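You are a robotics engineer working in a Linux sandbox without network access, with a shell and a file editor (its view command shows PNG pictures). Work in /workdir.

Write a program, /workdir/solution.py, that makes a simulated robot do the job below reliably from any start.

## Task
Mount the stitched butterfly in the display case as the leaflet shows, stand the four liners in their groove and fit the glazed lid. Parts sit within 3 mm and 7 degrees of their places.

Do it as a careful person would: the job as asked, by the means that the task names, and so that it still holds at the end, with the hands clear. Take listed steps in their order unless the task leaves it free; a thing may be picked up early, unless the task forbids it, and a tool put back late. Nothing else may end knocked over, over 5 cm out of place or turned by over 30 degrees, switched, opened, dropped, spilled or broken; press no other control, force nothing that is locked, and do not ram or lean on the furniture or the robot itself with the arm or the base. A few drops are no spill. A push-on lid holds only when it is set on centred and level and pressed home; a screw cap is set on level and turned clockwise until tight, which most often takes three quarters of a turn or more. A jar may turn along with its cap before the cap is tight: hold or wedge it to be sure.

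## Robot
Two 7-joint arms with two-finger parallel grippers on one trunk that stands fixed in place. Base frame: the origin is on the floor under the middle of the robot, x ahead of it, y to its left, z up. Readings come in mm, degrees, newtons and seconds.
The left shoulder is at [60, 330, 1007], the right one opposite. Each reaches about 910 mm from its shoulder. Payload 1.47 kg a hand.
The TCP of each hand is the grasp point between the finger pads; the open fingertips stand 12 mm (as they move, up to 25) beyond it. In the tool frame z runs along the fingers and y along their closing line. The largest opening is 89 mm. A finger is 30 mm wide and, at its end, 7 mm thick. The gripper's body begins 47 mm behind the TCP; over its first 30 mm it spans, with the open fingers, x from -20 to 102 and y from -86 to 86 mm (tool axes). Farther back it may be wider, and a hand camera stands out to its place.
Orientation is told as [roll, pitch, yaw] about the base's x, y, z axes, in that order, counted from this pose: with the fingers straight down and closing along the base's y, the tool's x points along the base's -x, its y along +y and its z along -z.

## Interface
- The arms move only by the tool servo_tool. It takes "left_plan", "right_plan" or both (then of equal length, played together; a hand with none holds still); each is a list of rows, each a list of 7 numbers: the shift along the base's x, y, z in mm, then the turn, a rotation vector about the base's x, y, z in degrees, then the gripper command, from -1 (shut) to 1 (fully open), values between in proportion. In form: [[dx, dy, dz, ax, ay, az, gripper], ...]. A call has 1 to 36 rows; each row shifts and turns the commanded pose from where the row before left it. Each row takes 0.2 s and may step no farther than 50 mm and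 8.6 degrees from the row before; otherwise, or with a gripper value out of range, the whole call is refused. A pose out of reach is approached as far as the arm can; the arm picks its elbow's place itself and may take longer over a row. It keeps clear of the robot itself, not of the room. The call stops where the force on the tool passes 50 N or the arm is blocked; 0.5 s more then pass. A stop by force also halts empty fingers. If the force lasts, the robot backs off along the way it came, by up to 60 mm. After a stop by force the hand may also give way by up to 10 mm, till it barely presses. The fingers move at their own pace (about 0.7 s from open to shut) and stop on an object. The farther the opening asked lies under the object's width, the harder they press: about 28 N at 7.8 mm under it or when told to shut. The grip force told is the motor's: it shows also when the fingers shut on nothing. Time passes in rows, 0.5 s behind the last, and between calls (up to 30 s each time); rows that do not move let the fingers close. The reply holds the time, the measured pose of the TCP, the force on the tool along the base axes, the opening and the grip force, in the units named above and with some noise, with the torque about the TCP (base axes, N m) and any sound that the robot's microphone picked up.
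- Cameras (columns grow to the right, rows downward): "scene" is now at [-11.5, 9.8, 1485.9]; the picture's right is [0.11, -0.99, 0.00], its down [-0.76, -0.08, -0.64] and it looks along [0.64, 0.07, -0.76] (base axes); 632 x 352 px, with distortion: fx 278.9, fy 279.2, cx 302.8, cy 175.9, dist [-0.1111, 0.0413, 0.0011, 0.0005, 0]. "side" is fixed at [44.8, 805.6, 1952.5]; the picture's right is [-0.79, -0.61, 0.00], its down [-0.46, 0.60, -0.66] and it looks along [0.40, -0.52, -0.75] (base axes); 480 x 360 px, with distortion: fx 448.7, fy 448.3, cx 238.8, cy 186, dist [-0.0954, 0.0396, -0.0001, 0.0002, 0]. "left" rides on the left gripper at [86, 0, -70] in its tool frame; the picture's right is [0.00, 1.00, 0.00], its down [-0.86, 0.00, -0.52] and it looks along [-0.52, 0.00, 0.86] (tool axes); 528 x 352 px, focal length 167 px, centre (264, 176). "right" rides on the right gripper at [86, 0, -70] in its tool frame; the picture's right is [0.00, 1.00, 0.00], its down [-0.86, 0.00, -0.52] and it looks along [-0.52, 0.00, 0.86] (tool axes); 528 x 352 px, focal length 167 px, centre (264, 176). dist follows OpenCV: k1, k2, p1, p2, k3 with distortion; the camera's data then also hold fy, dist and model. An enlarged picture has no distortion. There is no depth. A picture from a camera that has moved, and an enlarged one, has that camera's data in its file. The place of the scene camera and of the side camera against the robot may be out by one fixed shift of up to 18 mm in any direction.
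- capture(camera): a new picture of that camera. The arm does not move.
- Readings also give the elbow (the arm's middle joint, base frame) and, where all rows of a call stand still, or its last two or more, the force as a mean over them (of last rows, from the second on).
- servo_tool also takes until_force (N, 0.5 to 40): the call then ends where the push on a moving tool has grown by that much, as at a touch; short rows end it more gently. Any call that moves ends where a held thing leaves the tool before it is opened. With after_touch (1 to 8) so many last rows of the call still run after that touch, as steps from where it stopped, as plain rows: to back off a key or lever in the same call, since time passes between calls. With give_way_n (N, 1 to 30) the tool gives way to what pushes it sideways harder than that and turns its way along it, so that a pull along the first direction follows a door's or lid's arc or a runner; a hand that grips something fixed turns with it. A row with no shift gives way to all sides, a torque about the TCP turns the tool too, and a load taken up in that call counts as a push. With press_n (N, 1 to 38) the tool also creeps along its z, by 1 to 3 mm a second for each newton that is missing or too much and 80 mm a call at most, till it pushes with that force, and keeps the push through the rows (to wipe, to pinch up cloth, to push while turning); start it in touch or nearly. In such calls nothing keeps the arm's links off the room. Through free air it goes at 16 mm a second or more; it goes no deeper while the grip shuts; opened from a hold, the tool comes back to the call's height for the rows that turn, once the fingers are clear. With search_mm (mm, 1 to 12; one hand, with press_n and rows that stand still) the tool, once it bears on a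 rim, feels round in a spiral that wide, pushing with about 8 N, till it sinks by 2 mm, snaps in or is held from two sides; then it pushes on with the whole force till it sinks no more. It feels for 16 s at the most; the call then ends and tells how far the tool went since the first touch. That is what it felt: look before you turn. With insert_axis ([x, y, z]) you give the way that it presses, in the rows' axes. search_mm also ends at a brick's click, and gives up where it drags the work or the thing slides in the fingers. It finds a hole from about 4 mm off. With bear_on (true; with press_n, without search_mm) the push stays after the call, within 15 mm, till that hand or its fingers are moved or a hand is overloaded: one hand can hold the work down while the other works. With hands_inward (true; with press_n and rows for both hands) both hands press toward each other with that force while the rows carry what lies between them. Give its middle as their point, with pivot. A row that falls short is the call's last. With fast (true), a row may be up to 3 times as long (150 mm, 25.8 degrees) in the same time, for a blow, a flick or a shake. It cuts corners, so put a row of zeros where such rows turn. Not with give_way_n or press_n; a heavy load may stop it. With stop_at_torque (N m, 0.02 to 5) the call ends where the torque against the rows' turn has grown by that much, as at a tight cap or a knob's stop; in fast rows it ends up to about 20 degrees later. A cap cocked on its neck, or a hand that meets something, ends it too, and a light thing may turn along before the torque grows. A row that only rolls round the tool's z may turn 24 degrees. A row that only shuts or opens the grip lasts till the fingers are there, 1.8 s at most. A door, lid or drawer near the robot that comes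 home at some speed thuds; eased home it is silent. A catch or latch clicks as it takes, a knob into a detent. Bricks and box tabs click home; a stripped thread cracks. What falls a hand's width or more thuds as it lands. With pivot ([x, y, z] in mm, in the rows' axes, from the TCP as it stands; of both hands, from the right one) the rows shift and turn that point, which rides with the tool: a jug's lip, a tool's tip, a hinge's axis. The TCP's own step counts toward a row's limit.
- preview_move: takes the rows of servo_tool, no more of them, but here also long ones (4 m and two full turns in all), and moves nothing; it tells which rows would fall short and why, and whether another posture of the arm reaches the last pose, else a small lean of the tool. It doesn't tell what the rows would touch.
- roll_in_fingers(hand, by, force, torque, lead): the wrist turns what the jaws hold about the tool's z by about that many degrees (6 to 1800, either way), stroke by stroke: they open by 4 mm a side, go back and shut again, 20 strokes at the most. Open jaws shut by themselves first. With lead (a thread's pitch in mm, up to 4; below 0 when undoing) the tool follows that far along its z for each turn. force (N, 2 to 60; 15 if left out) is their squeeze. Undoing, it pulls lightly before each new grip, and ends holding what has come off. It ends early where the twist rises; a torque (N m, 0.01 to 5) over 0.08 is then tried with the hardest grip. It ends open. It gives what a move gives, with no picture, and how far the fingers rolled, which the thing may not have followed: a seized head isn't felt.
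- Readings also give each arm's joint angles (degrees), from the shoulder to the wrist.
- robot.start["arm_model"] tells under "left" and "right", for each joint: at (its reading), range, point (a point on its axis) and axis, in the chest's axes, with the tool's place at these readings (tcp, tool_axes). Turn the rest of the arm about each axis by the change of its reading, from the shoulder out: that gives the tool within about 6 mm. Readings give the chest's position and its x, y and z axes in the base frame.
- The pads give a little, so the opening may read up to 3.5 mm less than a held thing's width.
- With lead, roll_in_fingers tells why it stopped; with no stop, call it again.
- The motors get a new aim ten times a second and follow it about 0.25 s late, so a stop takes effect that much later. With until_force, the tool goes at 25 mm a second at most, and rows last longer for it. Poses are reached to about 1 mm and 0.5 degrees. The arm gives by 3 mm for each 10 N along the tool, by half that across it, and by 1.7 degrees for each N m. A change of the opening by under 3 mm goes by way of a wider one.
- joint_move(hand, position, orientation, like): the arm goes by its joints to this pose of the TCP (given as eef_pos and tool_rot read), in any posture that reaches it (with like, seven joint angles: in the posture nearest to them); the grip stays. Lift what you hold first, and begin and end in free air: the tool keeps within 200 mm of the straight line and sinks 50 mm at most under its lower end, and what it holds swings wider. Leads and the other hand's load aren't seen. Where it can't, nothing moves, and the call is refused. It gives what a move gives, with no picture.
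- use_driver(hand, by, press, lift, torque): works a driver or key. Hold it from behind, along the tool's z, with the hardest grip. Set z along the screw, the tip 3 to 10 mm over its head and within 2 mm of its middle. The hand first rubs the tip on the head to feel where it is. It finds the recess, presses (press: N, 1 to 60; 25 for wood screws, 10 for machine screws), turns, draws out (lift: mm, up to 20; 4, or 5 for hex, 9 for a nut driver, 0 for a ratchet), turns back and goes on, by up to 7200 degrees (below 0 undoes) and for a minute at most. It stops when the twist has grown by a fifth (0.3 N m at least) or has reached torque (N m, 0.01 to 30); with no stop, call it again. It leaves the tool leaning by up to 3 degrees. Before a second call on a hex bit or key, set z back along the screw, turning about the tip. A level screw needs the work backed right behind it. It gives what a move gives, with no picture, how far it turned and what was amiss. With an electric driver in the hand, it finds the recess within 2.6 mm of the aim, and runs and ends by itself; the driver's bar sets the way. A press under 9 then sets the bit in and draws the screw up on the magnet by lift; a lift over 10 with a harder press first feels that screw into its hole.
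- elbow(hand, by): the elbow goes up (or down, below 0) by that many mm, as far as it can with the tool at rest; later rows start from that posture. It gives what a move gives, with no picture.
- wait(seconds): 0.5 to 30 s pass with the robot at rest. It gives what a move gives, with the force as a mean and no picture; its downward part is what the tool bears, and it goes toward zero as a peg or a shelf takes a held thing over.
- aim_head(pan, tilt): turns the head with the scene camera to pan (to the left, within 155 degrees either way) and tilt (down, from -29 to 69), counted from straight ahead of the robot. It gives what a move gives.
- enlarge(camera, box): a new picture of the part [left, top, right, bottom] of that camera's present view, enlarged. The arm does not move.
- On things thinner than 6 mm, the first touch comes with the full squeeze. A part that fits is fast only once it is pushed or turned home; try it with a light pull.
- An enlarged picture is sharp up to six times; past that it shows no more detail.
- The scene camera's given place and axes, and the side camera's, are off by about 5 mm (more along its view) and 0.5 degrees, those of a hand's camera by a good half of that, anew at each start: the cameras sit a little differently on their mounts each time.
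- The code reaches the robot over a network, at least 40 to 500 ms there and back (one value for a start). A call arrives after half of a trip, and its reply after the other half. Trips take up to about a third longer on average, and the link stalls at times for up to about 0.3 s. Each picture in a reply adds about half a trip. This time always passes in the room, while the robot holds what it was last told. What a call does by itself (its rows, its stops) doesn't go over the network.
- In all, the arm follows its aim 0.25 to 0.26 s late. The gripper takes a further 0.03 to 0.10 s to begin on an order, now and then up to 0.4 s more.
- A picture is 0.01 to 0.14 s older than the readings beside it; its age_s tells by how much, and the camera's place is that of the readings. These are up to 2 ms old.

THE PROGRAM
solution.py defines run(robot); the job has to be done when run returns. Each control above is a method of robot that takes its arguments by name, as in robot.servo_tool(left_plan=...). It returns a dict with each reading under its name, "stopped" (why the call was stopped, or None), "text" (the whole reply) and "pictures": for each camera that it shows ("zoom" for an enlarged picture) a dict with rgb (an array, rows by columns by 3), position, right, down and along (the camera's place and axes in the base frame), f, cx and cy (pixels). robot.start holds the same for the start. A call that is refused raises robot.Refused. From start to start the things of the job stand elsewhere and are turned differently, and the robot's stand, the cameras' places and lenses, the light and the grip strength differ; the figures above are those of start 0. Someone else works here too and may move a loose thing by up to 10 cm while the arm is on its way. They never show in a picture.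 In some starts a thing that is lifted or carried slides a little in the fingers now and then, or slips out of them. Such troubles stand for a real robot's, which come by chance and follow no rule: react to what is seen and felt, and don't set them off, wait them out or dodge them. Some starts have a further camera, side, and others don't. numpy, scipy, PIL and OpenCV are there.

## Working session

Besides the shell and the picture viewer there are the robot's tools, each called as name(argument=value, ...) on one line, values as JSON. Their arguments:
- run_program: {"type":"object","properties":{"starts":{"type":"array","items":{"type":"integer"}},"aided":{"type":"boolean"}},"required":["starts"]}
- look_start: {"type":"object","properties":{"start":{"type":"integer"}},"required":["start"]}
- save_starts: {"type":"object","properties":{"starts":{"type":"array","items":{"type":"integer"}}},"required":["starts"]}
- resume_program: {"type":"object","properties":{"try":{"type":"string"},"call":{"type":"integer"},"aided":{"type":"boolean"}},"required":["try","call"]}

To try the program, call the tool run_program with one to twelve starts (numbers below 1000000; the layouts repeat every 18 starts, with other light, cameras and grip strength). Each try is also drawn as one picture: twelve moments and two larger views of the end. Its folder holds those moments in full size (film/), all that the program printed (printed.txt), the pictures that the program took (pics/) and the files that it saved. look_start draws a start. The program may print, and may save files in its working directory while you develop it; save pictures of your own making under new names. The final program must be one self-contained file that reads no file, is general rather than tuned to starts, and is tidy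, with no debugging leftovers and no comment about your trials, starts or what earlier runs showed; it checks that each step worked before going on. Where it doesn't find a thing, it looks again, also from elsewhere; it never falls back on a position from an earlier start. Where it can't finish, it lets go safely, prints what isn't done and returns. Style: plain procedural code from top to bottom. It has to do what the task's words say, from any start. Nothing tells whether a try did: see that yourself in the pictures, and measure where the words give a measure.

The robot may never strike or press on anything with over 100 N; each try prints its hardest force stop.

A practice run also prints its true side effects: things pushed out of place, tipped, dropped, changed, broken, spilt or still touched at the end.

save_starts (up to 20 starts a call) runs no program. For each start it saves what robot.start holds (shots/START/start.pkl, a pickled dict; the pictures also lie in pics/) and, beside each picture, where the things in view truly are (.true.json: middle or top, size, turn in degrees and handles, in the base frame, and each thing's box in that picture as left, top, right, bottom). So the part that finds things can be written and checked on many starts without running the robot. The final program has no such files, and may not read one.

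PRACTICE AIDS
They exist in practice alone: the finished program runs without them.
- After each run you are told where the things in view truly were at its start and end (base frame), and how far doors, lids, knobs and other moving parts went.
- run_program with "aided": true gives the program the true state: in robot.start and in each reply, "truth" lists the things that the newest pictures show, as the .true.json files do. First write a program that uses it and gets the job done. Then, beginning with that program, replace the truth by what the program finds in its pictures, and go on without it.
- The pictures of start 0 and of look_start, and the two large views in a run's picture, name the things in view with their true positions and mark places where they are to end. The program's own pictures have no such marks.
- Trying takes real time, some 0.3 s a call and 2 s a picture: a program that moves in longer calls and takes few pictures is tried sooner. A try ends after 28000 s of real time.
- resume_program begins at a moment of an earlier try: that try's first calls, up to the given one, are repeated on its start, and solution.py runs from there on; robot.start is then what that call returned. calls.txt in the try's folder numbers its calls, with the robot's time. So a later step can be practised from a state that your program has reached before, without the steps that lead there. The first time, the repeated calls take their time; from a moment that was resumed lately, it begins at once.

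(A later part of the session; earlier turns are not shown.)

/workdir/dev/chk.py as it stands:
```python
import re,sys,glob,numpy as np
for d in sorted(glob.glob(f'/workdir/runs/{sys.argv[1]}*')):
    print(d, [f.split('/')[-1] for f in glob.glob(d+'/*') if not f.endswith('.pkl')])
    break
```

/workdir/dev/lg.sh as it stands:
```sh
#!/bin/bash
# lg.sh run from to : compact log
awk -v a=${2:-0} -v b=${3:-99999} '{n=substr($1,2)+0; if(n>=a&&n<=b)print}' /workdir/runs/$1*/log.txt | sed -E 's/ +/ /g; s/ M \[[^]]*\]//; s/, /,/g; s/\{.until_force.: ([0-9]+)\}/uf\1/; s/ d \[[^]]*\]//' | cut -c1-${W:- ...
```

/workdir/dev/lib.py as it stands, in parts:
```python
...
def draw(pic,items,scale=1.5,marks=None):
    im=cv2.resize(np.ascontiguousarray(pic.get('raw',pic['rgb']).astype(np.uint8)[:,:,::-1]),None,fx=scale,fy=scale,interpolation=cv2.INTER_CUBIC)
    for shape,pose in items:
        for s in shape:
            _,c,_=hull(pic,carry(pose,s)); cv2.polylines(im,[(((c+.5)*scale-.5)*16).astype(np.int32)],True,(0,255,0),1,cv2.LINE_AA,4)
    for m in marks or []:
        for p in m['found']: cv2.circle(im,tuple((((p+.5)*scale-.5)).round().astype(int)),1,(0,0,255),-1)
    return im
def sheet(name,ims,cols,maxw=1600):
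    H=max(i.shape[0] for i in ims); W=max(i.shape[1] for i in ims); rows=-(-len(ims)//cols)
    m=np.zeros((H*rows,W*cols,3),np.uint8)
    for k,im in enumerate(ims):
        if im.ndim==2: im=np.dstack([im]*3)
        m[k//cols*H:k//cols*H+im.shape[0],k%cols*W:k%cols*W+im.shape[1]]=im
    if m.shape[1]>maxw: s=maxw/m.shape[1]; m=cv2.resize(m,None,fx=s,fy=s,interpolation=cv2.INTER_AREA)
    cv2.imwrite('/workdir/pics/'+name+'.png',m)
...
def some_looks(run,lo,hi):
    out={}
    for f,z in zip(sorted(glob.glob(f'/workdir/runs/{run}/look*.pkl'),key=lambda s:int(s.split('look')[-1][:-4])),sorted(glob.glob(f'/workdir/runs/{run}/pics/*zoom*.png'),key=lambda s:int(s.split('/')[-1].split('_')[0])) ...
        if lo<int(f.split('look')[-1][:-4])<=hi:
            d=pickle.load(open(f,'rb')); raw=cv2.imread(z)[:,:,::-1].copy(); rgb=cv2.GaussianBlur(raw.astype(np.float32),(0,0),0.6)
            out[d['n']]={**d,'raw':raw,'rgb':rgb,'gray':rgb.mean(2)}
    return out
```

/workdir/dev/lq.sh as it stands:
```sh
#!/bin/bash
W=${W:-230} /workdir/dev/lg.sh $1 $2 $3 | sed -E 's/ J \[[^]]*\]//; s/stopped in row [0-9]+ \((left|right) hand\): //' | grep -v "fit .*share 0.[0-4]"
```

run_program(starts=[404,405,406,407,408,409,410,411,412,413,414,416])

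```text
start 404: the program ran to its end; ended at 669 s after 435 calls; force stops 0; side effects: none; picture: runs/034_start404/film.png
truly, at the start (base frame, mm): display case middle [680.0, -1.0, 756.0], turned -87.0 degrees; hind wing middle [512.0, 220.0, 755.0], turned -90.0 degrees; fore wing middle [605.0, 235.0, 759.0], turned -90.0 degrees; hind wing middle [513.0, 352.0, 755.0], turned -90.0 degrees; fore wing middle [605.0, 337.0, 759.0], turned -90.0 degrees; butterfly body middle [516.0, 286.0, 763.0], turned -90.0 degrees; long liner middle [558.0, 4.0, 763.0], turned -90.0 degrees; long liner middle [522.0, 4.0, 763.0], turned -90.0 degrees; short liner middle [486.0, 4.0, 763.0], turned -90.0 degrees; short liner middle [450.0, 4.0, 763.0], turned -90.0 degrees; glazed lid middle [539.0, -251.0, 754.0], turned -111.0 degrees; liner block middle [504.0, 4.0, 747.0], turned -90.0 degrees; wing board middle [559.0, 286.0, 747.0], turned -90.0 degrees; linen square middle [843.0, -423.0, 753.0]; wool pressing mat middle [840.0, -420.0, 746.0], turned -90.0 degrees; butterfly leaflet middle [880.0, 15.0, 873.0], turned -90.0 degrees
truly, at the end (base frame, mm): display case middle [588.0, -8.0, 756.0], turned -86.0 degrees; hind wing middle [567.0, 15.0, 755.0], turned -86.0 degrees; fore wing middle [609.0, 30.0, 759.0], turned -87.0 degrees; hind wing middle [570.0, -34.0, 755.0], turned -86.0 degrees; fore wing middle [614.0, -44.0, 759.0], turned -85.0 degrees; butterfly body middle [585.0, -9.0, 763.0], turned -86.0 degrees; long liner middle [551.0, -308.0, 758.0], turned 109.0 degrees; long liner middle [655.0, -4.0, 763.0], turned -86.0 degrees; short liner middle [537.0, -135.0, 789.0], turned -95.0 degrees; short liner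 middle [514.0, -134.0, 783.0], turned -95.0 degrees; glazed lid middle [526.0, -472.0, 754.0], turned -110.0 degrees; wing board middle [553.0, 352.0, 747.0], turned -74.0 degrees; lint roller middle [710.0, 510.0, 766.0], turned -85.0 degrees; liner block middle [553.0, -133.0, 772.0], turned -95.0 degrees
Stopped, because the block isn't to be seen
Not mounted: near liner, left liner, right liner, lid
calls 435 real 866 sim 668.6 mounted 6

start 405: the program ran to its end; ended at 738 s after 536 calls; force stops 0; side effects: none; picture: runs/034_start405/film.png
truly, at the start (base frame, mm): display case middle [625.0, -63.0, 756.0], turned -88.0 degrees; hind wing middle [449.0, 141.0, 755.0], turned -91.0 degrees; fore wing middle [612.0, 134.0, 753.0], turned 3.0 degrees; hind wing middle [452.0, 273.0, 755.0], turned -91.0 degrees; fore wing middle [544.0, 256.0, 759.0], turned -91.0 degrees; butterfly body middle [454.0, 207.0, 763.0], turned -91.0 degrees; long liner middle [510.0, -35.0, 763.0], turned -89.0 degrees; long liner middle [474.0, -36.0, 763.0], turned -89.0 degrees; short liner middle [438.0, -36.0, 763.0], turned -89.0 degrees; short liner middle [402.0, -37.0, 763.0], turned -89.0 degrees; glazed lid middle [467.0, -296.0, 754.0], turned -93.0 degrees; wing board middle [497.0, 206.0, 747.0], turned -91.0 degrees; liner block middle [456.0, -36.0, 747.0], turned -89.0 degrees; butterfly leaflet middle [830.0, -35.0, 873.0], turned -90.0 degrees; embroidery hoop middle [704.0, 238.0, 744.0], turned -20.0 degrees; linen square middle [793.0, -473.0, 753.0]
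truly, at the end (base frame, mm): display case middle [625.0, -73.0, 756.0], turned -88.0 degrees; hind wing middle [604.0, -49.0, 755.0], turned -88.0 degrees; fore wing middle [647.0, -36.0, 759.0], turned -88.0 degrees; hind wing middle [606.0, -98.0, 755.0], turned -88.0 degrees; fore wing middle [649.0, -108.0, 759.0], turned -88.0 degrees; butterfly body middle [622.0, -73.0, 763.0], turned -88.0 degrees; long liner middle [692.0, -70.0, 763.0], turned -88.0 degrees; long liner middle [559.0, -75.0, 763.0], turned -88.0 degrees; short liner middle [622.0, 9.0, 763.0], turned 2.0 degrees; short liner middle [628.0, -155.0, 763.0], turned 2.0 degrees; glazed lid middle [626.0, -72.0, 786.0], turned -88.0 degrees; wing board middle [497.0, 206.0, 747.0], turned -92.0 degrees; lint roller middle [660.0, 460.0, 766.0], turned -85.0 degrees
calls 536 real 979 sim 737.8 mounted 10

start 406: the program ran to its end; ended at 699 s after 487 calls; force stops 0; side effects: none; picture: runs/034_start406/film.png
truly, at the start (base frame, mm): display case middle [672.0, 67.0, 756.0], turned -91.0 degrees; hind wing middle [483.0, 244.0, 755.0], turned -96.0 degrees; fore wing middle [576.0, 250.0, 759.0], turned -96.0 degrees; hind wing middle [496.0, 376.0, 755.0], turned -96.0 degrees; fore wing middle [586.0, 352.0, 759.0], turned -96.0 degrees; butterfly body middle [667.0, 278.0, 757.0], turned -174.0 degrees; long liner middle [562.0, 65.0, 763.0], turned -90.0 degrees; long liner middle [526.0, 65.0, 763.0], turned -90.0 degrees; short liner middle [490.0, 65.0, 763.0], turned -90.0 degrees; short liner middle [454.0, 65.0, 763.0], turned -90.0 degrees; glazed lid middle [547.0, -166.0, 754.0], turned 99.0 degrees; wing board middle [536.0, 306.0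, 747.0], turned -96.0 degrees; liner block middle [508.0, 65.0, 747.0], turned -90.0 degrees
truly, at the end (base frame, mm): display case middle [670.0, 64.0, 756.0], turned -91.0 degrees; hind wing middle [651.0, 89.0, 755.0], turned -90.0 degrees; fore wing middle [694.0, 100.0, 759.0], turned -91.0 degrees; hind wing middle [650.0, 40.0, 755.0], turned -91.0 degrees; fore wing middle [693.0, 28.0, 759.0], turned -91.0 degrees; butterfly body middle [667.0, 65.0, 763.0], turned -90.0 degrees; long liner middle [737.0, 63.0, 763.0], turned -91.0 degrees; long liner middle [603.0, 65.0, 763.0], turned -91.0 degrees; short liner middle [671.0, 146.0, 763.0], turned -1.0 degrees; short liner middle [668.0, -17.0, 763.0], turned -1.0 degrees; glazed lid middle [670.0, 64.0, 786.0], turned 89.0 degrees; wing board middle [536.0, 305.0, 747.0], turned -96.0 degrees; lint roller middle [710.0, 560.0, 766.0], turned -85.0 degrees
calls 487 real 879 sim 699.0 mounted 10

start 407: the program ran to its end; ended at 1026 s after 634 calls; force stops 0; side effects: none; picture: runs/034_start407/film.png
truly, at the start (base frame, mm): display case middle [778.0, -49.0, 756.0], turned -90.0 degrees; hind wing middle [599.0, 139.0, 755.0], turned -90.0 degrees; fore wing middle [755.0, 143.0, 753.0], turned -119.0 degrees; hind wing middle [599.0, 271.0, 755.0], turned -90.0 degrees; fore wing middle [691.0, 256.0, 759.0], turned -90.0 degrees; butterfly body middle [602.0, 205.0, 763.0], turned -90.0 degrees; long liner middle [662.0, -35.0, 763.0], turned -90.0 degrees; long liner middle [626.0, -35.0, 763.0], turned -90.0 degrees; short liner middle [590.0, -35.0, 763.0], turned -90.0 degrees; short liner middle [554.0, -35.0, 763.0], turned -90.0 degrees; glazed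 lid middle [639.0, -360.0, 754.0], turned -97.0 degrees; wing board middle [645.0, 205.0, 747.0], turned -90.0 degrees; liner block middle [608.0, -35.0, 747.0], turned -90.0 degrees
truly, at the end (base frame, mm): display case middle [776.0, -52.0, 756.0], turned -90.0 degrees; hind wing middle [756.0, -28.0, 755.0], turned -90.0 degrees; fore wing middle [799.0, -15.0, 759.0], turned -90.0 degrees; hind wing middle [755.0, -77.0, 755.0], turned -90.0 degrees; fore wing middle [799.0, -89.0, 759.0], turned -90.0 degrees; butterfly body middle [772.0, -52.0, 763.0], turned -90.0 degrees; long liner middle [842.0, -52.0, 763.0], turned -90.0 degrees; long liner middle [709.0, -53.0, 763.0], turned -90.0 degrees; short liner middle [774.0, 29.0, 763.0], turned 0.0 degrees; short liner middle [775.0, -134.0, 763.0], turned 0.0 degrees; glazed lid middle [776.0, -52.0, 786.0], turned -90.0 degrees
truly, parts that move: top drawer unit drawer slides from 0 (shut) to 455 (open) mm: 0 at the start, 0 to 0 on the way, 0 at the end
calls 634 real 1279 sim 1025.8 mounted 10

start 408: the program ran to its end; ended at 933 s after 542 calls; force stops 0; side effects: none; picture: runs/034_start408/film.png
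truly, at the start (base frame, mm): display case middle [637.0, -35.0, 756.0], turned -90.0 degrees; hind wing middle [436.0, 135.0, 755.0], turned -91.0 degrees; fore wing middle [619.0, 128.0, 753.0], turned 163.0 degrees; hind wing middle [438.0, 267.0, 755.0], turned -91.0 degrees; fore wing middle [530.0, 251.0, 759.0], turned -91.0 degrees; butterfly body middle [441.0, 201.0, 763.0], turned -91.0 degrees; long liner middle [508.0, -32.0, 763.0], turned -95.0 degrees; long liner middle [472.0, -29.0, 763.0], turned -95.0 degrees; short liner middle [436.0, -26.0, 763.0], turned -95.0 degrees; short liner middle [401.0, -23.0, 763.0], turned -95.0 degrees; glazed lid middle [472.0, -268.0, 754.0], turned -157.0 degrees; wing board middle [484.0, 200.0, 747.0], turned -91.0 degrees; liner block middle [454.0, -28.0, 747.0], turned -95.0 degrees
truly, at the end (base frame, mm): display case middle [635.0, -36.0, 756.0], turned -90.0 degrees; hind wing middle [615.0, -11.0, 755.0], turned -88.0 degrees; fore wing middle [659.0, 1.0, 759.0], turned -90.0 degrees; hind wing middle [616.0, -60.0, 755.0], turned -90.0 degrees; fore wing middle [659.0, -72.0, 759.0], turned -89.0 degrees; butterfly body middle [633.0, -36.0, 763.0], turned -90.0 degrees; long liner middle [702.0, -35.0, 763.0], turned -90.0 degrees; long liner middle [569.0, -36.0, 763.0], turned -90.0 degrees; short liner middle [635.0, 46.0, 763.0], turned 1.0 degrees; short liner middle [636.0, -117.0, 763.0], turned 0.0 degrees; glazed lid middle [635.0, -36.0, 786.0], turned -90.0 degrees; wing board middle [484.0, 200.0, 747.0], turned -91.0 degrees; lint roller middle [660.0, 460.0, 766.0], turned -85.0 degrees
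calls 542 real 1014 sim 932.8 mounted 10

start 409: the program ran to its end; ended at 920 s after 508 calls; force stops 0; side effects: none; picture: runs/034_start409/film.png
truly, at the start (base frame, mm): display case middle [783.0, -65.0, 756.0], turned -90.0 degrees; hind wing middle [602.0, 104.0, 755.0], turned -80.0 degrees; fore wing middle [690.0, 135.0, 759.0], turned -80.0 degrees; hind wing middle [580.0, 234.0, 755.0], turned -80.0 degrees; fore wing middle [673.0, 236.0, 759.0], turned -80.0 degrees; butterfly body middle [576.0, 40.0, 757.0], turned 69.0 degrees; long liner middle [662.0, -85.0, 763.0], turned -90.0 degrees; long liner middle [626.0, -85.0, 763.0], turned -90.0 degrees; short liner middle [590.0, -85.0, 763.0], turned -90.0 degrees; short liner middle [554.0, -85.0, 763.0], turned -90.0 degrees; glazed lid middle [647.0, -336.0, 754.0], turned 77.0 degrees; liner block middle [608.0, -85.0, 747.0], turned -90.0 degrees
truly, at the end (base frame, mm): display case middle [780.0, -69.0, 756.0], turned -90.0 degrees; hind wing middle [760.0, -45.0, 755.0], turned -90.0 degrees; fore wing middle [804.0, -33.0, 759.0], turned -90.0 degrees; hind wing middle [760.0, -94.0, 755.0], turned -91.0 degrees; fore wing middle [803.0, -106.0, 759.0], turned -90.0 degrees; butterfly body middle [777.0, -69.0, 763.0], turned -89.0 degrees; long liner middle [847.0, -70.0, 763.0], turned -90.0 degrees; long liner middle [714.0, -69.0, 763.0], turned -90.0 degrees; short liner middle [780.0, 12.0, 763.0], turned 0.0 degrees; short liner middle [780.0, -151.0, 763.0], turned 0.0 degrees; glazed lid middle [781.0, -69.0, 786.0], turned 90.0 degrees
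truly, parts that move: top drawer unit drawer slides from 0 (shut) to 455 (open) mm: 0 at the start, 0 to 0 on the way, 0 at the end
calls 508 real 1088 sim 920.3 mounted 10

start 410: the program ran to its end; ended at 867 s after 540 calls; force stops 0; side effects: none; picture: runs/034_start410/film.png
truly, at the start (base frame, mm): display case middle [725.0, 82.0, 756.0], turned -90.0 degrees; hind wing middle [543.0, 243.0, 755.0], turned -91.0 degrees; fore wing middle [716.0, 261.0, 753.0], turned 0.0 degrees; hind wing middle [545.0, 375.0, 755.0], turned -91.0 degrees; fore wing middle [637.0, 360.0, 759.0], turned -91.0 degrees; butterfly body middle [547.0, 309.0, 763.0], turned -91.0 degrees; long liner middle [612.0, 65.0, 763.0], turned -90.0 degrees; long liner middle [576.0, 65.0, 763.0], turned -90.0 degrees; short liner middle [540.0, 65.0, 763.0], turned -90.0 degrees; short liner middle [504.0, 65.0, 763.0], turned -90.0 degrees; glazed lid middle [594.0, -196.0, 754.0], turned -102.0 degrees; liner block middle [558.0, 65.0, 747.0], turned -90.0 degrees; wing board middle [590.0, 309.0, 747.0], turned -91.0 degrees
truly, at the end (base frame, mm): display case middle [724.0, 80.0, 756.0], turned -90.0 degrees; hind wing middle [704.0, 105.0, 755.0], turned -89.0 degrees; fore wing middle [748.0, 116.0, 759.0], turned -91.0 degrees; hind wing middle [704.0, 56.0, 755.0], turned -91.0 degrees; fore wing middle [747.0, 43.0, 759.0], turned -90.0 degrees; butterfly body middle [721.0, 80.0, 763.0], turned -90.0 degrees; long liner middle [791.0, 79.0, 763.0], turned -91.0 degrees; long liner middle [657.0, 80.0, 763.0], turned -91.0 degrees; short liner middle [724.0, 162.0, 763.0], turned 0.0 degrees; short liner middle [723.0, -2.0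, 763.0], turned -1.0 degrees; glazed lid middle [724.0, 80.0, 786.0], turned -90.0 degrees; wing board middle [590.0, 309.0, 747.0], turned -91.0 degrees
truly, parts that move: top drawer unit drawer slides from 0 (shut) to 455 (open) mm: 0 at the start, 0 to 0 on the way, 0 at the end
calls 540 real 1009 sim 866.9 mounted 10

start 411: the program ran to its end; ended at 741 s after 474 calls; force stops 0; side effects: none; picture: runs/034_start411/film.png
truly, at the start (base frame, mm): display case middle [572.0, 121.0, 756.0], turned -88.0 degrees; hind wing middle [381.0, 275.0, 755.0], turned -88.0 degrees; fore wing middle [473.0, 292.0, 759.0], turned -88.0 degrees; hind wing middle [378.0, 407.0, 755.0], turned -88.0 degrees; fore wing middle [470.0, 394.0, 759.0], turned -88.0 degrees; butterfly body middle [567.0, 305.0, 757.0], turned 53.0 degrees; long liner middle [460.0, 113.0, 763.0], turned -90.0 degrees; long liner middle [424.0, 113.0, 763.0], turned -90.0 degrees; short liner middle [388.0, 113.0, 763.0], turned -90.0 degrees; short liner middle [352.0, 113.0, 763.0], turned -90.0 degrees; glazed lid middle [476.0, -174.0, 754.0], turned 88.0 degrees; wing board middle [426.0, 342.0, 747.0], turned -88.0 degrees; liner block middle [406.0, 113.0, 747.0], turned -90.0 degrees; embroidery hoop middle [654.0, 389.0, 744.0], turned -20.0 degrees; lint roller middle [610.0, 610.0, 766.0], turned -85.0 degrees
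truly, at the end (base frame, mm): display case middle [571.0, 108.0, 756.0], turned -87.0 degrees; hind wing middle [550.0, 132.0, 755.0], turned -87.0 degrees; fore wing middle [593.0, 146.0, 759.0], turned -88.0 degrees; hind wing middle [552.0, 83.0, 755.0], turned -88.0 degrees; fore wing middle [596.0, 73.0, 759.0], turned -87.0 degrees; butterfly body middle [568.0, 108.0, 763.0], turned -87.0 degrees; long liner middle [638.0, 112.0, 763.0], turned -87.0 degrees; long liner middle [504.0, 106.0, 763.0], turned -87.0 degrees; short liner middle [567.0, 190.0, 763.0], turned 3.0 degrees; short liner middle [576.0, 27.0, 763.0], turned 3.0 degrees; glazed lid middle [571.0, 110.0, 786.0], turned 93.0 degrees; wing board middle [426.0, 342.0, 747.0], turned -88.0 degrees; lint roller middle [610.0, 610.0, 766.0], turned -85.0 degrees; embroidery hoop middle [654.0, 389.0, 744.0], turned -20.0 degrees; liner block middle [402.0, 113.0, 747.0], turned -90.0 degrees; pattern sheet middle [640.0, -635.0, 740.0]
calls 474 real 923 sim 741.1 mounted 10

start 412: the program ran to its end; ended at 907 s after 629 calls; force stops 0; side effects: none; picture: runs/034_start412/film.png
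truly, at the start (base frame, mm): display case middle [678.0, 19.0, 756.0], turned -91.0 degrees; hind wing middle [484.0, 209.0, 755.0], turned -92.0 degrees; fore wing middle [666.0, 169.0, 753.0], turned -27.0 degrees; hind wing middle [490.0, 341.0, 755.0], turned -92.0 degrees; fore wing middle [581.0, 322.0, 759.0], turned -92.0 degrees; butterfly body middle [490.0, 275.0, 763.0], turned -92.0 degrees; long liner middle [561.0, -49.0, 763.0], turned -93.0 degrees; long liner middle [525.0, -47.0, 763.0], turned -93.0 degrees; short liner middle [489.0, -44.0, 763.0], turned -93.0 degrees; short liner middle [453.0, -42.0, 763.0], turned -93.0 degrees; glazed lid middle [559.0, -323.0, 754.0], turned -178.0 degrees; liner block middle [507.0, -46.0, 747.0], turned -93.0 degrees; wing board middle [533.0, 273.0, 747.0], turned -92.0 degrees
truly, at the end (base frame, mm): display case middle [676.0, 17.0, 756.0], turned -92.0 degrees; hind wing middle [657.0, 42.0, 755.0], turned -91.0 degrees; fore wing middle [700.0, 53.0, 759.0], turned -91.0 degrees; hind wing middle [656.0, -7.0, 755.0], turned -92.0 degrees; fore wing middle [699.0, -20.0, 759.0], turned -92.0 degrees; butterfly body middle [673.0, 17.0, 763.0], turned -91.0 degrees; long liner middle [743.0, 15.0, 763.0], turned -92.0 degrees; long liner middle [610.0, 19.0, 763.0], turned -91.0 degrees; short liner middle [679.0, 99.0, 763.0], turned -2.0 degrees; short liner middle [675.0, -65.0, 763.0], turned -1.0 degrees; glazed lid middle [678.0, 18.0, 786.0], turned -91.0 degrees; wing board middle [533.0, 273.0, 747.0], turned -92.0 degrees; lint roller middle [710.0, 510.0, 766.0], turned -85.0 degrees
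calls 629 real 1173 sim 906.6 mounted 10

start 413: the program ran to its end; ended at 671 s after 481 calls; force stops 0; side effects: none; picture: runs/034_start413/film.png
truly, at the start (base frame, mm): display case middle [580.0, 3.0, 756.0], turned -92.0 degrees; hind wing middle [392.0, 189.0, 755.0], turned -86.0 degrees; fore wing middle [483.0, 210.0, 759.0], turned -86.0 degrees; hind wing middle [383.0, 321.0, 755.0], turned -86.0 degrees; fore wing middle [476.0, 312.0, 759.0], turned -86.0 degrees; butterfly body middle [567.0, 249.0, 757.0], turned -130.0 degrees; long liner middle [466.0, 19.0, 763.0], turned -88.0 degrees; long liner middle [430.0, 18.0, 763.0], turned -88.0 degrees; short liner middle [394.0, 17.0, 763.0], turned -88.0 degrees; short liner middle [358.0, 16.0, 763.0], turned -88.0 degrees; glazed lid middle [440.0, -256.0, 754.0], turned 51.0 degrees; liner block middle [412.0, 18.0, 747.0], turned -88.0 degrees; wing board middle [434.0, 258.0, 747.0], turned -86.0 degrees; butterfly leaflet middle [780.0, 15.0, 873.0], turned -90.0 degrees; embroidery hoop middle [654.0, 288.0, 744.0], turned -20.0 degrees; lint roller middle [610.0, 510.0, 766.0], turned -85.0 degrees
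truly, at the end (base frame, mm): display case middle [578.0, -1.0, 756.0], turned -93.0 degrees; hind wing middle [560.0, 25.0, 755.0], turned -93.0 degrees; fore wing middle [604.0, 34.0, 759.0], turned -93.0 degrees; hind wing middle [557.0, -25.0, 755.0], turned -93.0 degrees; fore wing middle [600.0, -39.0, 759.0], turned -92.0 degrees; butterfly body middle [576.0, -1.0, 763.0], turned -93.0 degrees; long liner middle [645.0, -5.0, 763.0], turned -93.0 degrees; long liner middle [512.0, 2.0, 763.0], turned -93.0 degrees; short liner middle [583.0, 80.0, 763.0], turned -3.0 degrees; short liner middle [574.0, -83.0, 763.0], turned -3.0 degrees; glazed lid middle [579.0, -1.0, 786.0], turned 87.0 degrees; wing board middle [434.0, 258.0, 747.0], turned -86.0 degrees; lint roller middle [610.0, 510.0, 766.0], turned -85.0 degrees; embroidery hoop middle [654.0, 288.0, 744.0], turned -20.0 degrees; sponge middle [700.0, 460.0, 756.0]
calls 481 real 924 sim 671.3 mounted 10

start 414: the program ran to its end; ended at 867 s after 534 calls; force stops 0; side effects: none; picture: runs/034_start414/film.png
truly, at the start (base frame, mm): display case middle [782.0, 17.0, 756.0], turned -92.0 degrees; hind wing middle [571.0, 218.0, 755.0], turned -106.0 degrees; fore wing middle [664.0, 208.0, 759.0], turned -106.0 degrees; hind wing middle [607.0, 346.0, 755.0], turned -106.0 degrees; fore wing middle [692.0, 306.0, 759.0], turned -106.0 degrees; butterfly body middle [751.0, 273.0, 745.0], turned 165.0 degrees; long liner middle [663.0, 25.0, 763.0], turned -90.0 degrees; long liner middle [627.0, 25.0, 763.0], turned -90.0 degrees; short liner middle [591.0, 24.0, 763.0], turned -90.0 degrees; short liner middle [555.0, 24.0, 763.0], turned -90.0 degrees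; glazed lid middle [633.0, -229.0, 754.0], turned -155.0 degrees; wing board middle [634.0, 269.0, 747.0], turned -106.0 degrees; lint roller middle [810.0, 510.0, 766.0], turned -85.0 degrees; embroidery hoop middle [854.0, 288.0, 744.0], turned -20.0 degrees; liner block middle [609.0, 25.0, 747.0], turned -90.0 degrees
truly, at the end (base frame, mm): display case middle [780.0, 17.0, 756.0], turned -92.0 degrees; hind wing middle [761.0, 43.0, 755.0], turned -92.0 degrees; fore wing middle [805.0, 53.0, 759.0], turned -91.0 degrees; hind wing middle [760.0, -7.0, 755.0], turned -92.0 degrees; fore wing middle [803.0, -20.0, 759.0], turned -92.0 degrees; butterfly body middle [777.0, 17.0, 763.0], turned -92.0 degrees; long liner middle [847.0, 15.0, 763.0], turned -92.0 degrees; long liner middle [714.0, 19.0, 763.0], turned -92.0 degrees; short liner middle [783.0, 99.0, 763.0], turned -2.0 degrees; short liner middle [778.0, -64.0, 763.0], turned -2.0 degrees; glazed lid middle [781.0, 18.0, 786.0], turned -92.0 degrees; wing board middle [633.0, 270.0, 747.0], turned -106.0 degrees
truly, parts that move: top drawer unit drawer slides from 0 (shut) to 455 (open) mm: 0 at the start, 0 to 0 on the way, 0 at the end
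calls 534 real 1065 sim 866.6 mounted 10

start 416: the program ran to its end; ended at 748 s after 487 calls; force stops 0; side effects: none; picture: runs/034_start416/film.png
truly, at the start (base frame, mm): display case middle [676.0, -83.0, 756.0], turned -91.0 degrees; hind wing middle [662.0, 185.0, 750.0], turned 25.0 degrees; fore wing middle [563.0, 115.0, 759.0], turned -92.0 degrees; hind wing middle [475.0, 235.0, 755.0], turned -92.0 degrees; fore wing middle [566.0, 217.0, 759.0], turned -92.0 degrees; butterfly body middle [657.0, 99.0, 757.0], turned 146.0 degrees; long liner middle [562.0, -85.0, 763.0], turned -90.0 degrees; long liner middle [526.0, -85.0, 763.0], turned -90.0 degrees; short liner middle [490.0, -85.0, 763.0], turned -90.0 degrees; short liner middle [454.0, -85.0, 763.0], turned -90.0 degrees; glazed lid middle [576.0, -390.0, 754.0], turned -93.0 degrees; wing board middle [519.0, 167.0, 747.0], turned -92.0 degrees; liner block middle [508.0, -85.0, 747.0], turned -90.0 degrees; embroidery hoop middle [754.0, 188.0, 744.0], turned -20.0 degrees; lint roller middle [710.0, 410.0, 766.0], turned -85.0 degrees
truly, at the end (base frame, mm): display case middle [675.0, -86.0, 756.0], turned -92.0 degrees; hind wing middle [656.0, -61.0, 755.0], turned -92.0 degrees; fore wing middle [700.0, -50.0, 759.0], turned -91.0 degrees; hind wing middle [654.0, -109.0, 755.0], turned -93.0 degrees; fore wing middle [697.0, -123.0, 759.0], turned -92.0 degrees; butterfly body middle [672.0, -85.0, 763.0], turned -92.0 degrees; long liner middle [742.0, -88.0, 763.0], turned -92.0 degrees; long liner middle [609.0, -83.0, 763.0], turned -92.0 degrees; short liner middle [678.0, -4.0, 763.0], turned -2.0 degrees; short liner middle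 [672.0, -167.0, 763.0], turned -2.0 degrees; glazed lid middle [676.0, -85.0, 786.0], turned -92.0 degrees; wing board middle [519.0, 167.0, 747.0], turned -92.0 degrees; lint roller middle [710.0, 410.0, 766.0], turned -85.0 degrees
calls 487 real 969 sim 747.5 mounted 10
```

```bash
cd /workdir/dev; rm chk.py; n=$(grep -m1 "> mount far liner" ../runs/034_start404/log.txt | sed -E 's/^\[([0-9]+)\].*/\1/'); echo $n; W=150 ./lq.sh 034_start404 $n 440 | grep -v " fit " | grep -E "^\[[0-9]+\] [<>]" | cut -c1-150 | head -70
```

```text
323
[323] < is_seated True [-0.1 -0.23 -0. -0. -0.02 0.05]
[323] > mount far liner
[323] > find_large block right [ 504.43 -228.79 740.1 ]
[327] < find_large (504.4,-229.1,740.1|-88.4,0.0) 
[327] > pick_up far liner
[327] > take_hold far liner right (0.0,0.0,52.7|90.0,0.0) 6 True
[332] < take_hold True 
[334] > set_down far liner right (0.0,0.0,-52.4|-90.0,0.0)
[337] < pick_up [None,None] 
[337] > find_loose_liner far liner
[343] < find_loose_liner (557.1,-227.9,745.8|91.6,10.6) 
[343] > pick_up far liner
[343] > plan_pick far liner
[343] < plan_pick [right,[[(0.0,0.0,52.7|-90.0,0.0),6]]] 
[343] > take_hold far liner right (0.0,0.0,52.7|-90.0,0.0) 6 False
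[348] < take_hold True 
[351] < pick_up [right,(0.0,-0.0,-53.1|90.0,0.0)] 
[351] > insert far liner right (0.0,-0.0,-53.1|90.0,0.0)
[351] > gauge far liner right (0.0,-0.0,-53.1|90.0,0.0) (0.0,75.0,32.0|0.0,0.0)
[351] > hover far liner right (0.0,-0.0,-53.1|90.0,0.0) (0.0,75.0,32.0|0.0,0.0)
[354] < hover None 
[354] < gauge None 
[354] < insert False 
[355] > set_down far liner right (0.0,-0.0,-53.1|90.0,0.0)
[361] > find_large case right [589.69 -8.08 740.1 ]
[368] < find_large (658.7,180.0,740.1|-73.6,0.0) 
[368] > slide case pic [[(-50.0,-75.0,46.8|90.0,0.0),10],[(-50.0,-75.0,46.8|-90.0,0.0),10],[(0.0,-75.0,46.8|90.0,0.0),10]] [(648.7,-8.1,740.1|-86.7,0.
[368] > take_hold case left (-50.0,-75.0,46.8|-90.0,0.0) 10
[374] < take_hold True 
[379] > find_loose_liner far liner
[387] < find_loose_liner (568.5,-145.0,767.3|-94.1,18.1) 
[387] > pick_up far liner
[387] > plan_pick far liner
[387] < plan_pick [right,[[(0.0,0.0,52.7|90.0,0.0),6]]] 
[387] > take_hold far liner right (0.0,0.0,52.7|90.0,0.0) 6 False
[393] < take_hold True 
[396] < pick_up [right,(0.0,0.3,-52.5|-90.0,0.0)] 
[396] > insert far liner right (0.0,0.3,-52.5|-90.0,0.0)
[396] > gauge far liner right (0.0,0.3,-52.5|-90.0,0.0) (0.0,75.0,32.0|0.0,0.0)
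[396] > hover far liner right (0.0,0.3,-52.5|-90.0,0.0) (0.0,75.0,32.0|0.0,0.0)
[399] < hover (0.0,0.3,-52.5|-90.0,0.0) [ 0. 0.28 -52.53 -0. -0. -90. ]
[401] > regrip far liner right (664.8,-2.5,772.1|-85.7,0.0)
[404] < gauge (0.4,9.2,-52.3|-89.7,0.1) [ 0.43 9.18 -52.3 -0.08 0.08 -89.69]
[404] > insert_liner far liner right (0.4,9.2,-52.3|-89.7,0.1) 0
[407] < insert_liner True 
[408] < insert True 
[410] > press_home far liner right
[410] > feel right (654.6,-3.1,781.6|3.7,0.0) 15 9
[412] < feel 0.10 
[413] < press_home True 
[413] > is_seated far liner right
[416] < is_seated True [-0.04 0.35 0. 0. 0. 0.01]
[416] > mount near liner
[416] > find_large block right [ 504.39 -229.1 740.1 ]
```

View /workdir/runs/034_start404/film.png

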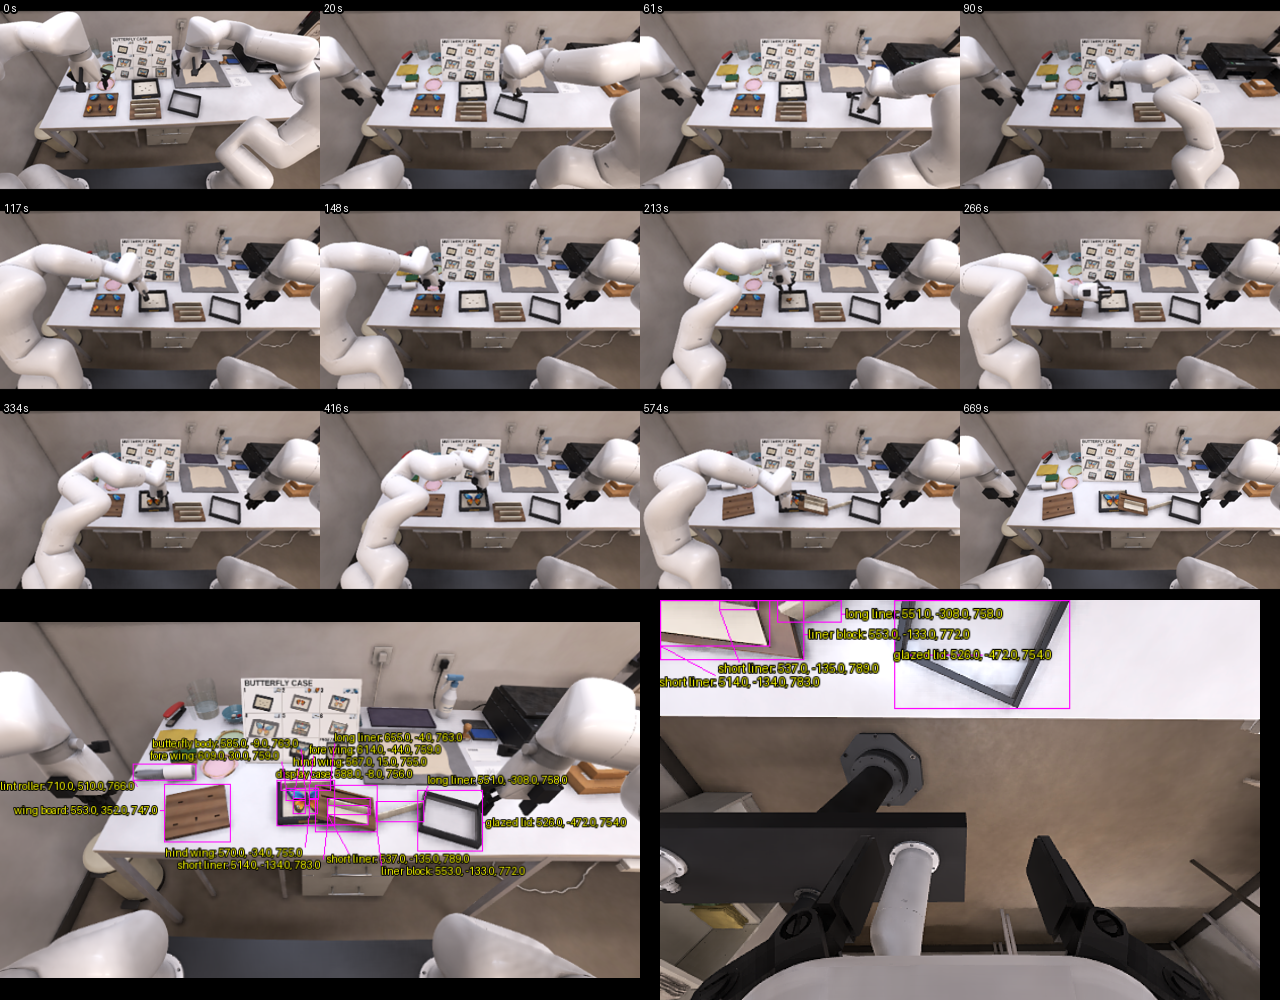

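```bash
cd /workdir/dev; W=150 ./lq.sh 034_start404 330 362 | grep -v " fit " | grep -E "^\[[0-9]+\] \." | cut -c1-150; python3 - <<'E'
from lib import *
L=some_looks('034_start404',337,364)
print(list(L))
ims=[cv2.putText(draw(p,[],0.8),str(n),(5,20),0,0.7,(0,255,0),2) for n,p in L.items()]
sheet('b404',ims,3,1400)
E
```

```text
[330] . r 3 [-0.1 1.3 -3. ] g19 (558.7,-227.0,813.4|1.5,0.1) F [0.3,0.0,-0.7] w 18.4 0.0
[331] . r 6 [ -0. 0.1 -16.1] g19 uf5 (558.5,-226.9,796.9|1.5,0.1) F [0.7,0.0,0.5] w 18.4 0.0
[332] . r 3 [0. 0. 0.] g0 (558.6,-226.9,797.0|1.5,0.1) F [-0.1,0.0,-1.1] w 6.0 27.2
[333] . r 5 [ 0. 0. 14.] g0 (558.6,-227.0,811.2|1.5,0.3) F [0.1,-0.4,0.0] w 0.0 22.4
[334] . r 1 [0. 0. 0.] g0 (558.5,-227.0,810.9|1.5,0.1) F [-0.5,-0.1,0.9] w 0.0 22.6 the held
[335] . r 1 [0. 0. 0.] g0 (558.5,-227.0,810.9|1.5,0.1) F [-0.2,-0.2,0.9] w 0.0 22.4
[336] . r 3 [0. 0. 0.] g8 (558.5,-227.0,810.9|1.5,0.1) F [0.4,-0.1,0.3] w 8.0 0.0
[337] . r 6 [-0.1 -0.1 45. ] g8 (558.7,-227.2,856.3|1.5,0.3) F [-1.3,-0.2,0.4] w 8.0 0.1
[338] . r 15 [-87.7 -0. 28.8] g89 (470.6,-226.8,885.5|-89.9,19.9) F [-0.1,0.2,-1.0] w 88.5 0.1
[340] . r 3 [76.4 -0.4 19. ] g89 (547.1,-227.6,904.9|-90.1,3.9) F [-0.6,-0.7,0.5] w 88.5 0.0
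[342] . r 10 [ 7. -10.5 -0.4] g89 (554.6,-238.7,904.1|-19.7,4.1) F [1.0,-0.6,-0.3] w 88.5 0.0
[344] . r 6 [ 22.4 10.7 -52.4] g15 (576.8,-227.2,852.2|1.4,10.6) F [0.4,0.4,0.0] w 15.1 0.1
[345] . r 6 [ -5.4 -0.8 -30. ] g15 (571.0,-229.5,822.1|1.3,10.6) F [0.9,0.4,0.5] w 15.1 0.1
[346] . r 3 [0.4 1.5 0.1] g15 (570.9,-227.2,822.1|1.9,10.6) F [0.5,-0.2,-0.3] w 15.1 0.2
[347] . r 8 [ -4.1 -0.7 -24.5] g15 uf5 (567.7,-227.9,797.6|1.8,10.7) F [-0.6,0.7,0.1] w 15.1 0.1
[348] . r 3 [0. 0. 0.] g0 (567.6,-227.9,797.9|1.6,10.7) F [-0.7,-0.5,0.8] w 6.1 27.4
[349] . r 5 [ 0. 0. 14.] g0 (567.3,-228.3,811.6|1.7,10.8) F [0.6,-0.3,-3.0] w 6.1 26.9
[350] . r 1 [0. 0. 0.] g0 (567.4,-228.3,811.5|1.7,10.9) F [0.8,-0.6,-1.6] w 6.1 27.1
[351] . r 4 [ 0. 0. 50.] g0 (567.4,-227.3,861.8|1.7,10.7) F [1.1,0.2,-2.6] w 6.6 27.7
[352] . r 26 [104. 219.7 -28.6] g0 (674.4,-9.7,841.7|-177.3,0.6) F [-0.7,-6.1,9.9] w 5.8 27.1
[353] . r 1 [0. 0. 0.] g0 (674.2,-9.4,840.4|-177.3,0.6) F [-0.7,-4.7,8.5] w 5.8 27.2
[355] . r 2 [ 0. 0. 20.] g0 (670.9,-7.0,852.6|-176.9,0.0) F [-0.4,-0.3,1.1] w 5.8 27.0
[356] . r 1 [0. 0. 0.] g0 (670.5,-7.1,851.8|-176.9,0.1) F [-0.3,0.1,-0.3] w 5.8 27.4
[357] . r 2 [0. 0. 0.] g0 (670.5,-7.2,851.8|-176.9,0.4) F [-0.4,-0.5,-0.2] w 5.8 26.7
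[358] . r 14 [-112.1 -220.5 -8.6] g0 (559.2,-227.4,844.4|-178.3,0.2) F [0.4,0.2,-1.0] w 5.8 27.7
[359] . r 13 [ 0. 0. -52.] g0 uf4 (558.7,-227.7,817.4|-178.2,0.2) F [-0.7,-0.3,-0.6] w 5.8 27.6 stopped in row 8 (right hand)
[360] . r 3 [0. 0. 0.] g14 (558.6,-227.7,817.4|-178.2,0.2) F [0.7,-0.5,-0.5] w 14.2 0.1
[361] . r 6 [-0.2 -0.1 45. ] g14 (559.0,-227.9,863.7|-178.3,0.3) F [-0.5,-0.1,-0.2] w 14.2 0.1
[362] . r 15 [-43.1 216.4 53.4] g89 (515.7,-11.4,916.2|-90.2,18.3) F [0.2,-0.1,-0.3] w 88.7 0.2
[339, 341, 343, 354, 363]
```

View /workdir/pics/b404.png

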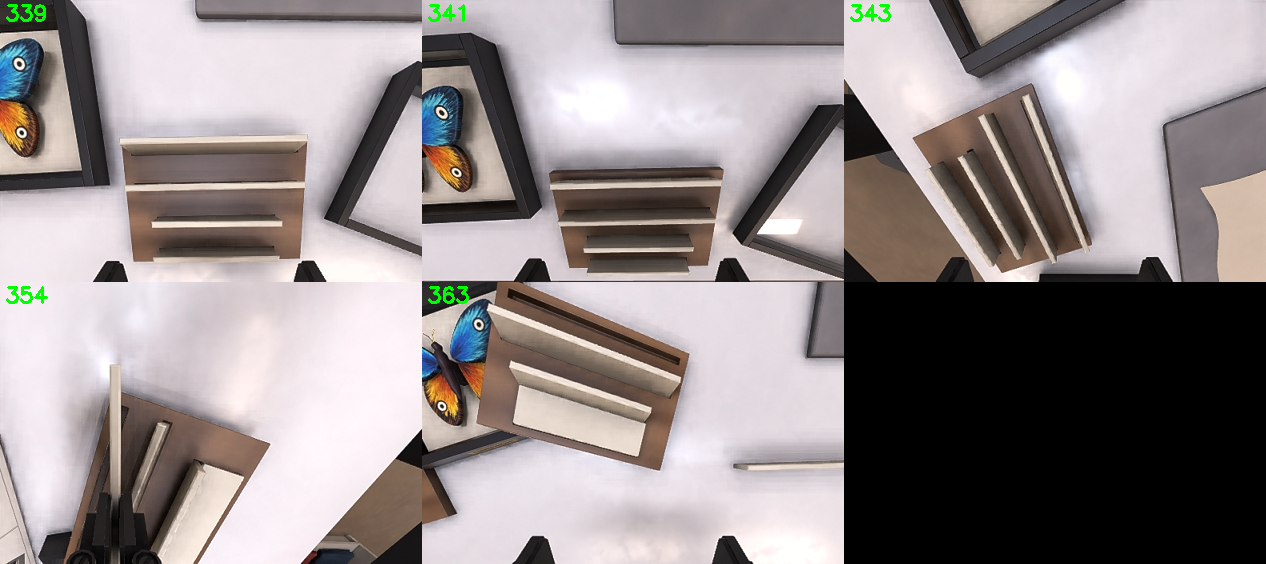

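```bash
cd /workdir/dev; cat > ev.sh <<'E'
#!/bin/bash
for d in /workdir/runs/$1*; do echo -n "$(basename $d): "; grep -E "> (set_down|hand_over|sweep_clear|take_out|goes_home|plan_pick|press_home .* 30)|< (take_hold False|insert False|insert_liner False|press_home False|hand_over None)|the held|out of reach|blocked" $d/log.txt | sed -E 's/^\[([0-9]+)\] +\..*the held.*/\1 SLIP/; s/^\[([0-9]+)\] +\..*out of reach.*/\1 REACH/; s/^\[([0-9]+)\] +\..*blocked.*/\1 BLOCKED/; s/^\[([0-9]+)\] +[<>] /\1 /; s/ \(.*//; s/ (left|right) *$//; s/ left 30//; s/ +$//; s/left /L/; s/right /R/; s/ wing//; s/ liner//' | tr '\n' ';'; echo; done
E
chmod +x ev.sh; ./ev.sh 034; python3 - <<'E'
import re,glob,numpy as np
for d in sorted(glob.glob('/workdir/runs/034*')):
    out={}; cur=None; prev=''
    for l in open(d+'/log.txt'):
        m=re.search(r'> pick_up (.*)',l)
        if m: cur=m.group(1).strip().split()[-1]
        m=re.search(r'\. ([lr]) +1 \[0\. 0\. 0\.\].* F \[(.*?)\]',l)
        if m and re.search(r'0\. +0\. +14\.\]',prev): out.setdefault(cur,[]).append(float(m.group(2).split(',')[2]))
        if ' . ' in l: prev=l
    print(d[-3:],out)
E
```

```text
034_start404: 108 SLIP;108 insert False;109 set_down Lhind;126 plan_pick Lhind;134 hand_over Lhind;147 hand_over Lhind;334 SLIP;334 set_down far;343 plan_pick far;354 insert False;355 set_down far;387 plan_pick far;
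034_start405: 275 press_home Lhind;278 press_home Lfore;356 insert_liner False;369 insert_liner False;
034_start406: 
034_start407: 299 insert False;300 set_down body;323 plan_pick body;557 insert False;559 set_down lid;573 plan_pick lid;
034_start408: 117 SLIP;118 insert False;119 set_down Lhind;134 plan_pick Lhind;413 SLIP;414 insert False;415 set_down Rliner;426 plan_pick Rliner;
034_start409: 275 goes_home body;275 press_home body;
034_start410: 164 take_hold False;176 plan_pick Lfore;185 hand_over Lfore;199 hand_over Lfore;
034_start411: 
034_start412: 122 SLIP;123 insert False;124 set_down Lhind;141 plan_pick Lhind;149 hand_over Lhind;163 hand_over Lhind;353 press_home Rhind;356 press_home Lfore;359 press_home Rfore;472 insert_liner False;561 SLIP;562 insert False;564 set_down lid;573 plan_pick lid;
034_start413: 
034_start414: 221 plan_pick body;231 hand_over body;245 hand_over body;328 insert_liner False;
034_start416: 
404 {'wing': [0.4, -0.6, -0.6, 0.1, -0.4], 'body': [0.0], 'liner': [0.9, -1.6, -0.2]}
405 {'wing': [-0.3, -0.4, -0.9, -0.2], 'body': [-0.6], 'liner': [-0.7, -0.1, 0.2, -0.7], 'lid': [-1.5]}
406 {'wing': [-0.7, -1.4, -0.1, -0.4], 'body': [-0.1], 'liner': [0.3, -0.1, -0.6, 0.1], 'lid': [-1.5]}
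407 {'wing': [-0.3, -0.5, -0.2, -0.8], 'body': [0.0, -0.2], 'liner': [-0.6, 0.5, 0.5, -0.2], 'lid': [-1.2, -1.7]}
408 {'wing': [1.1, 0.0, 0.2, -0.2, 0.5], 'body': [0.2], 'liner': [0.2, 0.0, -0.2, -0.4, 0.0], 'lid': [-1.3]}
409 {'wing': [0.0, -0.5, -0.4, 0.7], 'body': [-0.3], 'liner': [0.1, -0.4, -0.2, -1.4], 'lid': [-1.7]}
410 {'wing': [0.4, -0.2, 0.4, 0.6], 'body': [-0.4], 'liner': [-0.3, -0.3, 0.1, -0.2], 'lid': [-1.2]}
411 {'wing': [1.1, 0.1, 0.0, 0.6], 'body': [0.2], 'liner': [0.3, 0.3, 1.4, 0.4], 'lid': [-2.3]}
412 {'wing': [0.0, -0.2, 0.0, -0.1, -0.7], 'body': [0.4], 'liner': [0.1, -0.3, 0.4, -0.8], 'lid': [-1.1, -2.5]}
413 {'wing': [-0.1, 0.2, -0.3, 0.2], 'body': [0.7], 'liner': [0.2, 0.4, 0.4, 0.0], 'lid': [-1.6]}
414 {'wing': [0.7, -0.3, 0.3, 0.4], 'body': [-0.5], 'liner': [0.5, -0.5, -0.4, 0.4], 'lid': [-1.2]}
416 {'wing': [-1.2, -0.2, 0.1, -0.8], 'body': [-0.3], 'liner': [-0.4, -0.1, -0.4, 0.4], 'lid': [-1.1]}
```

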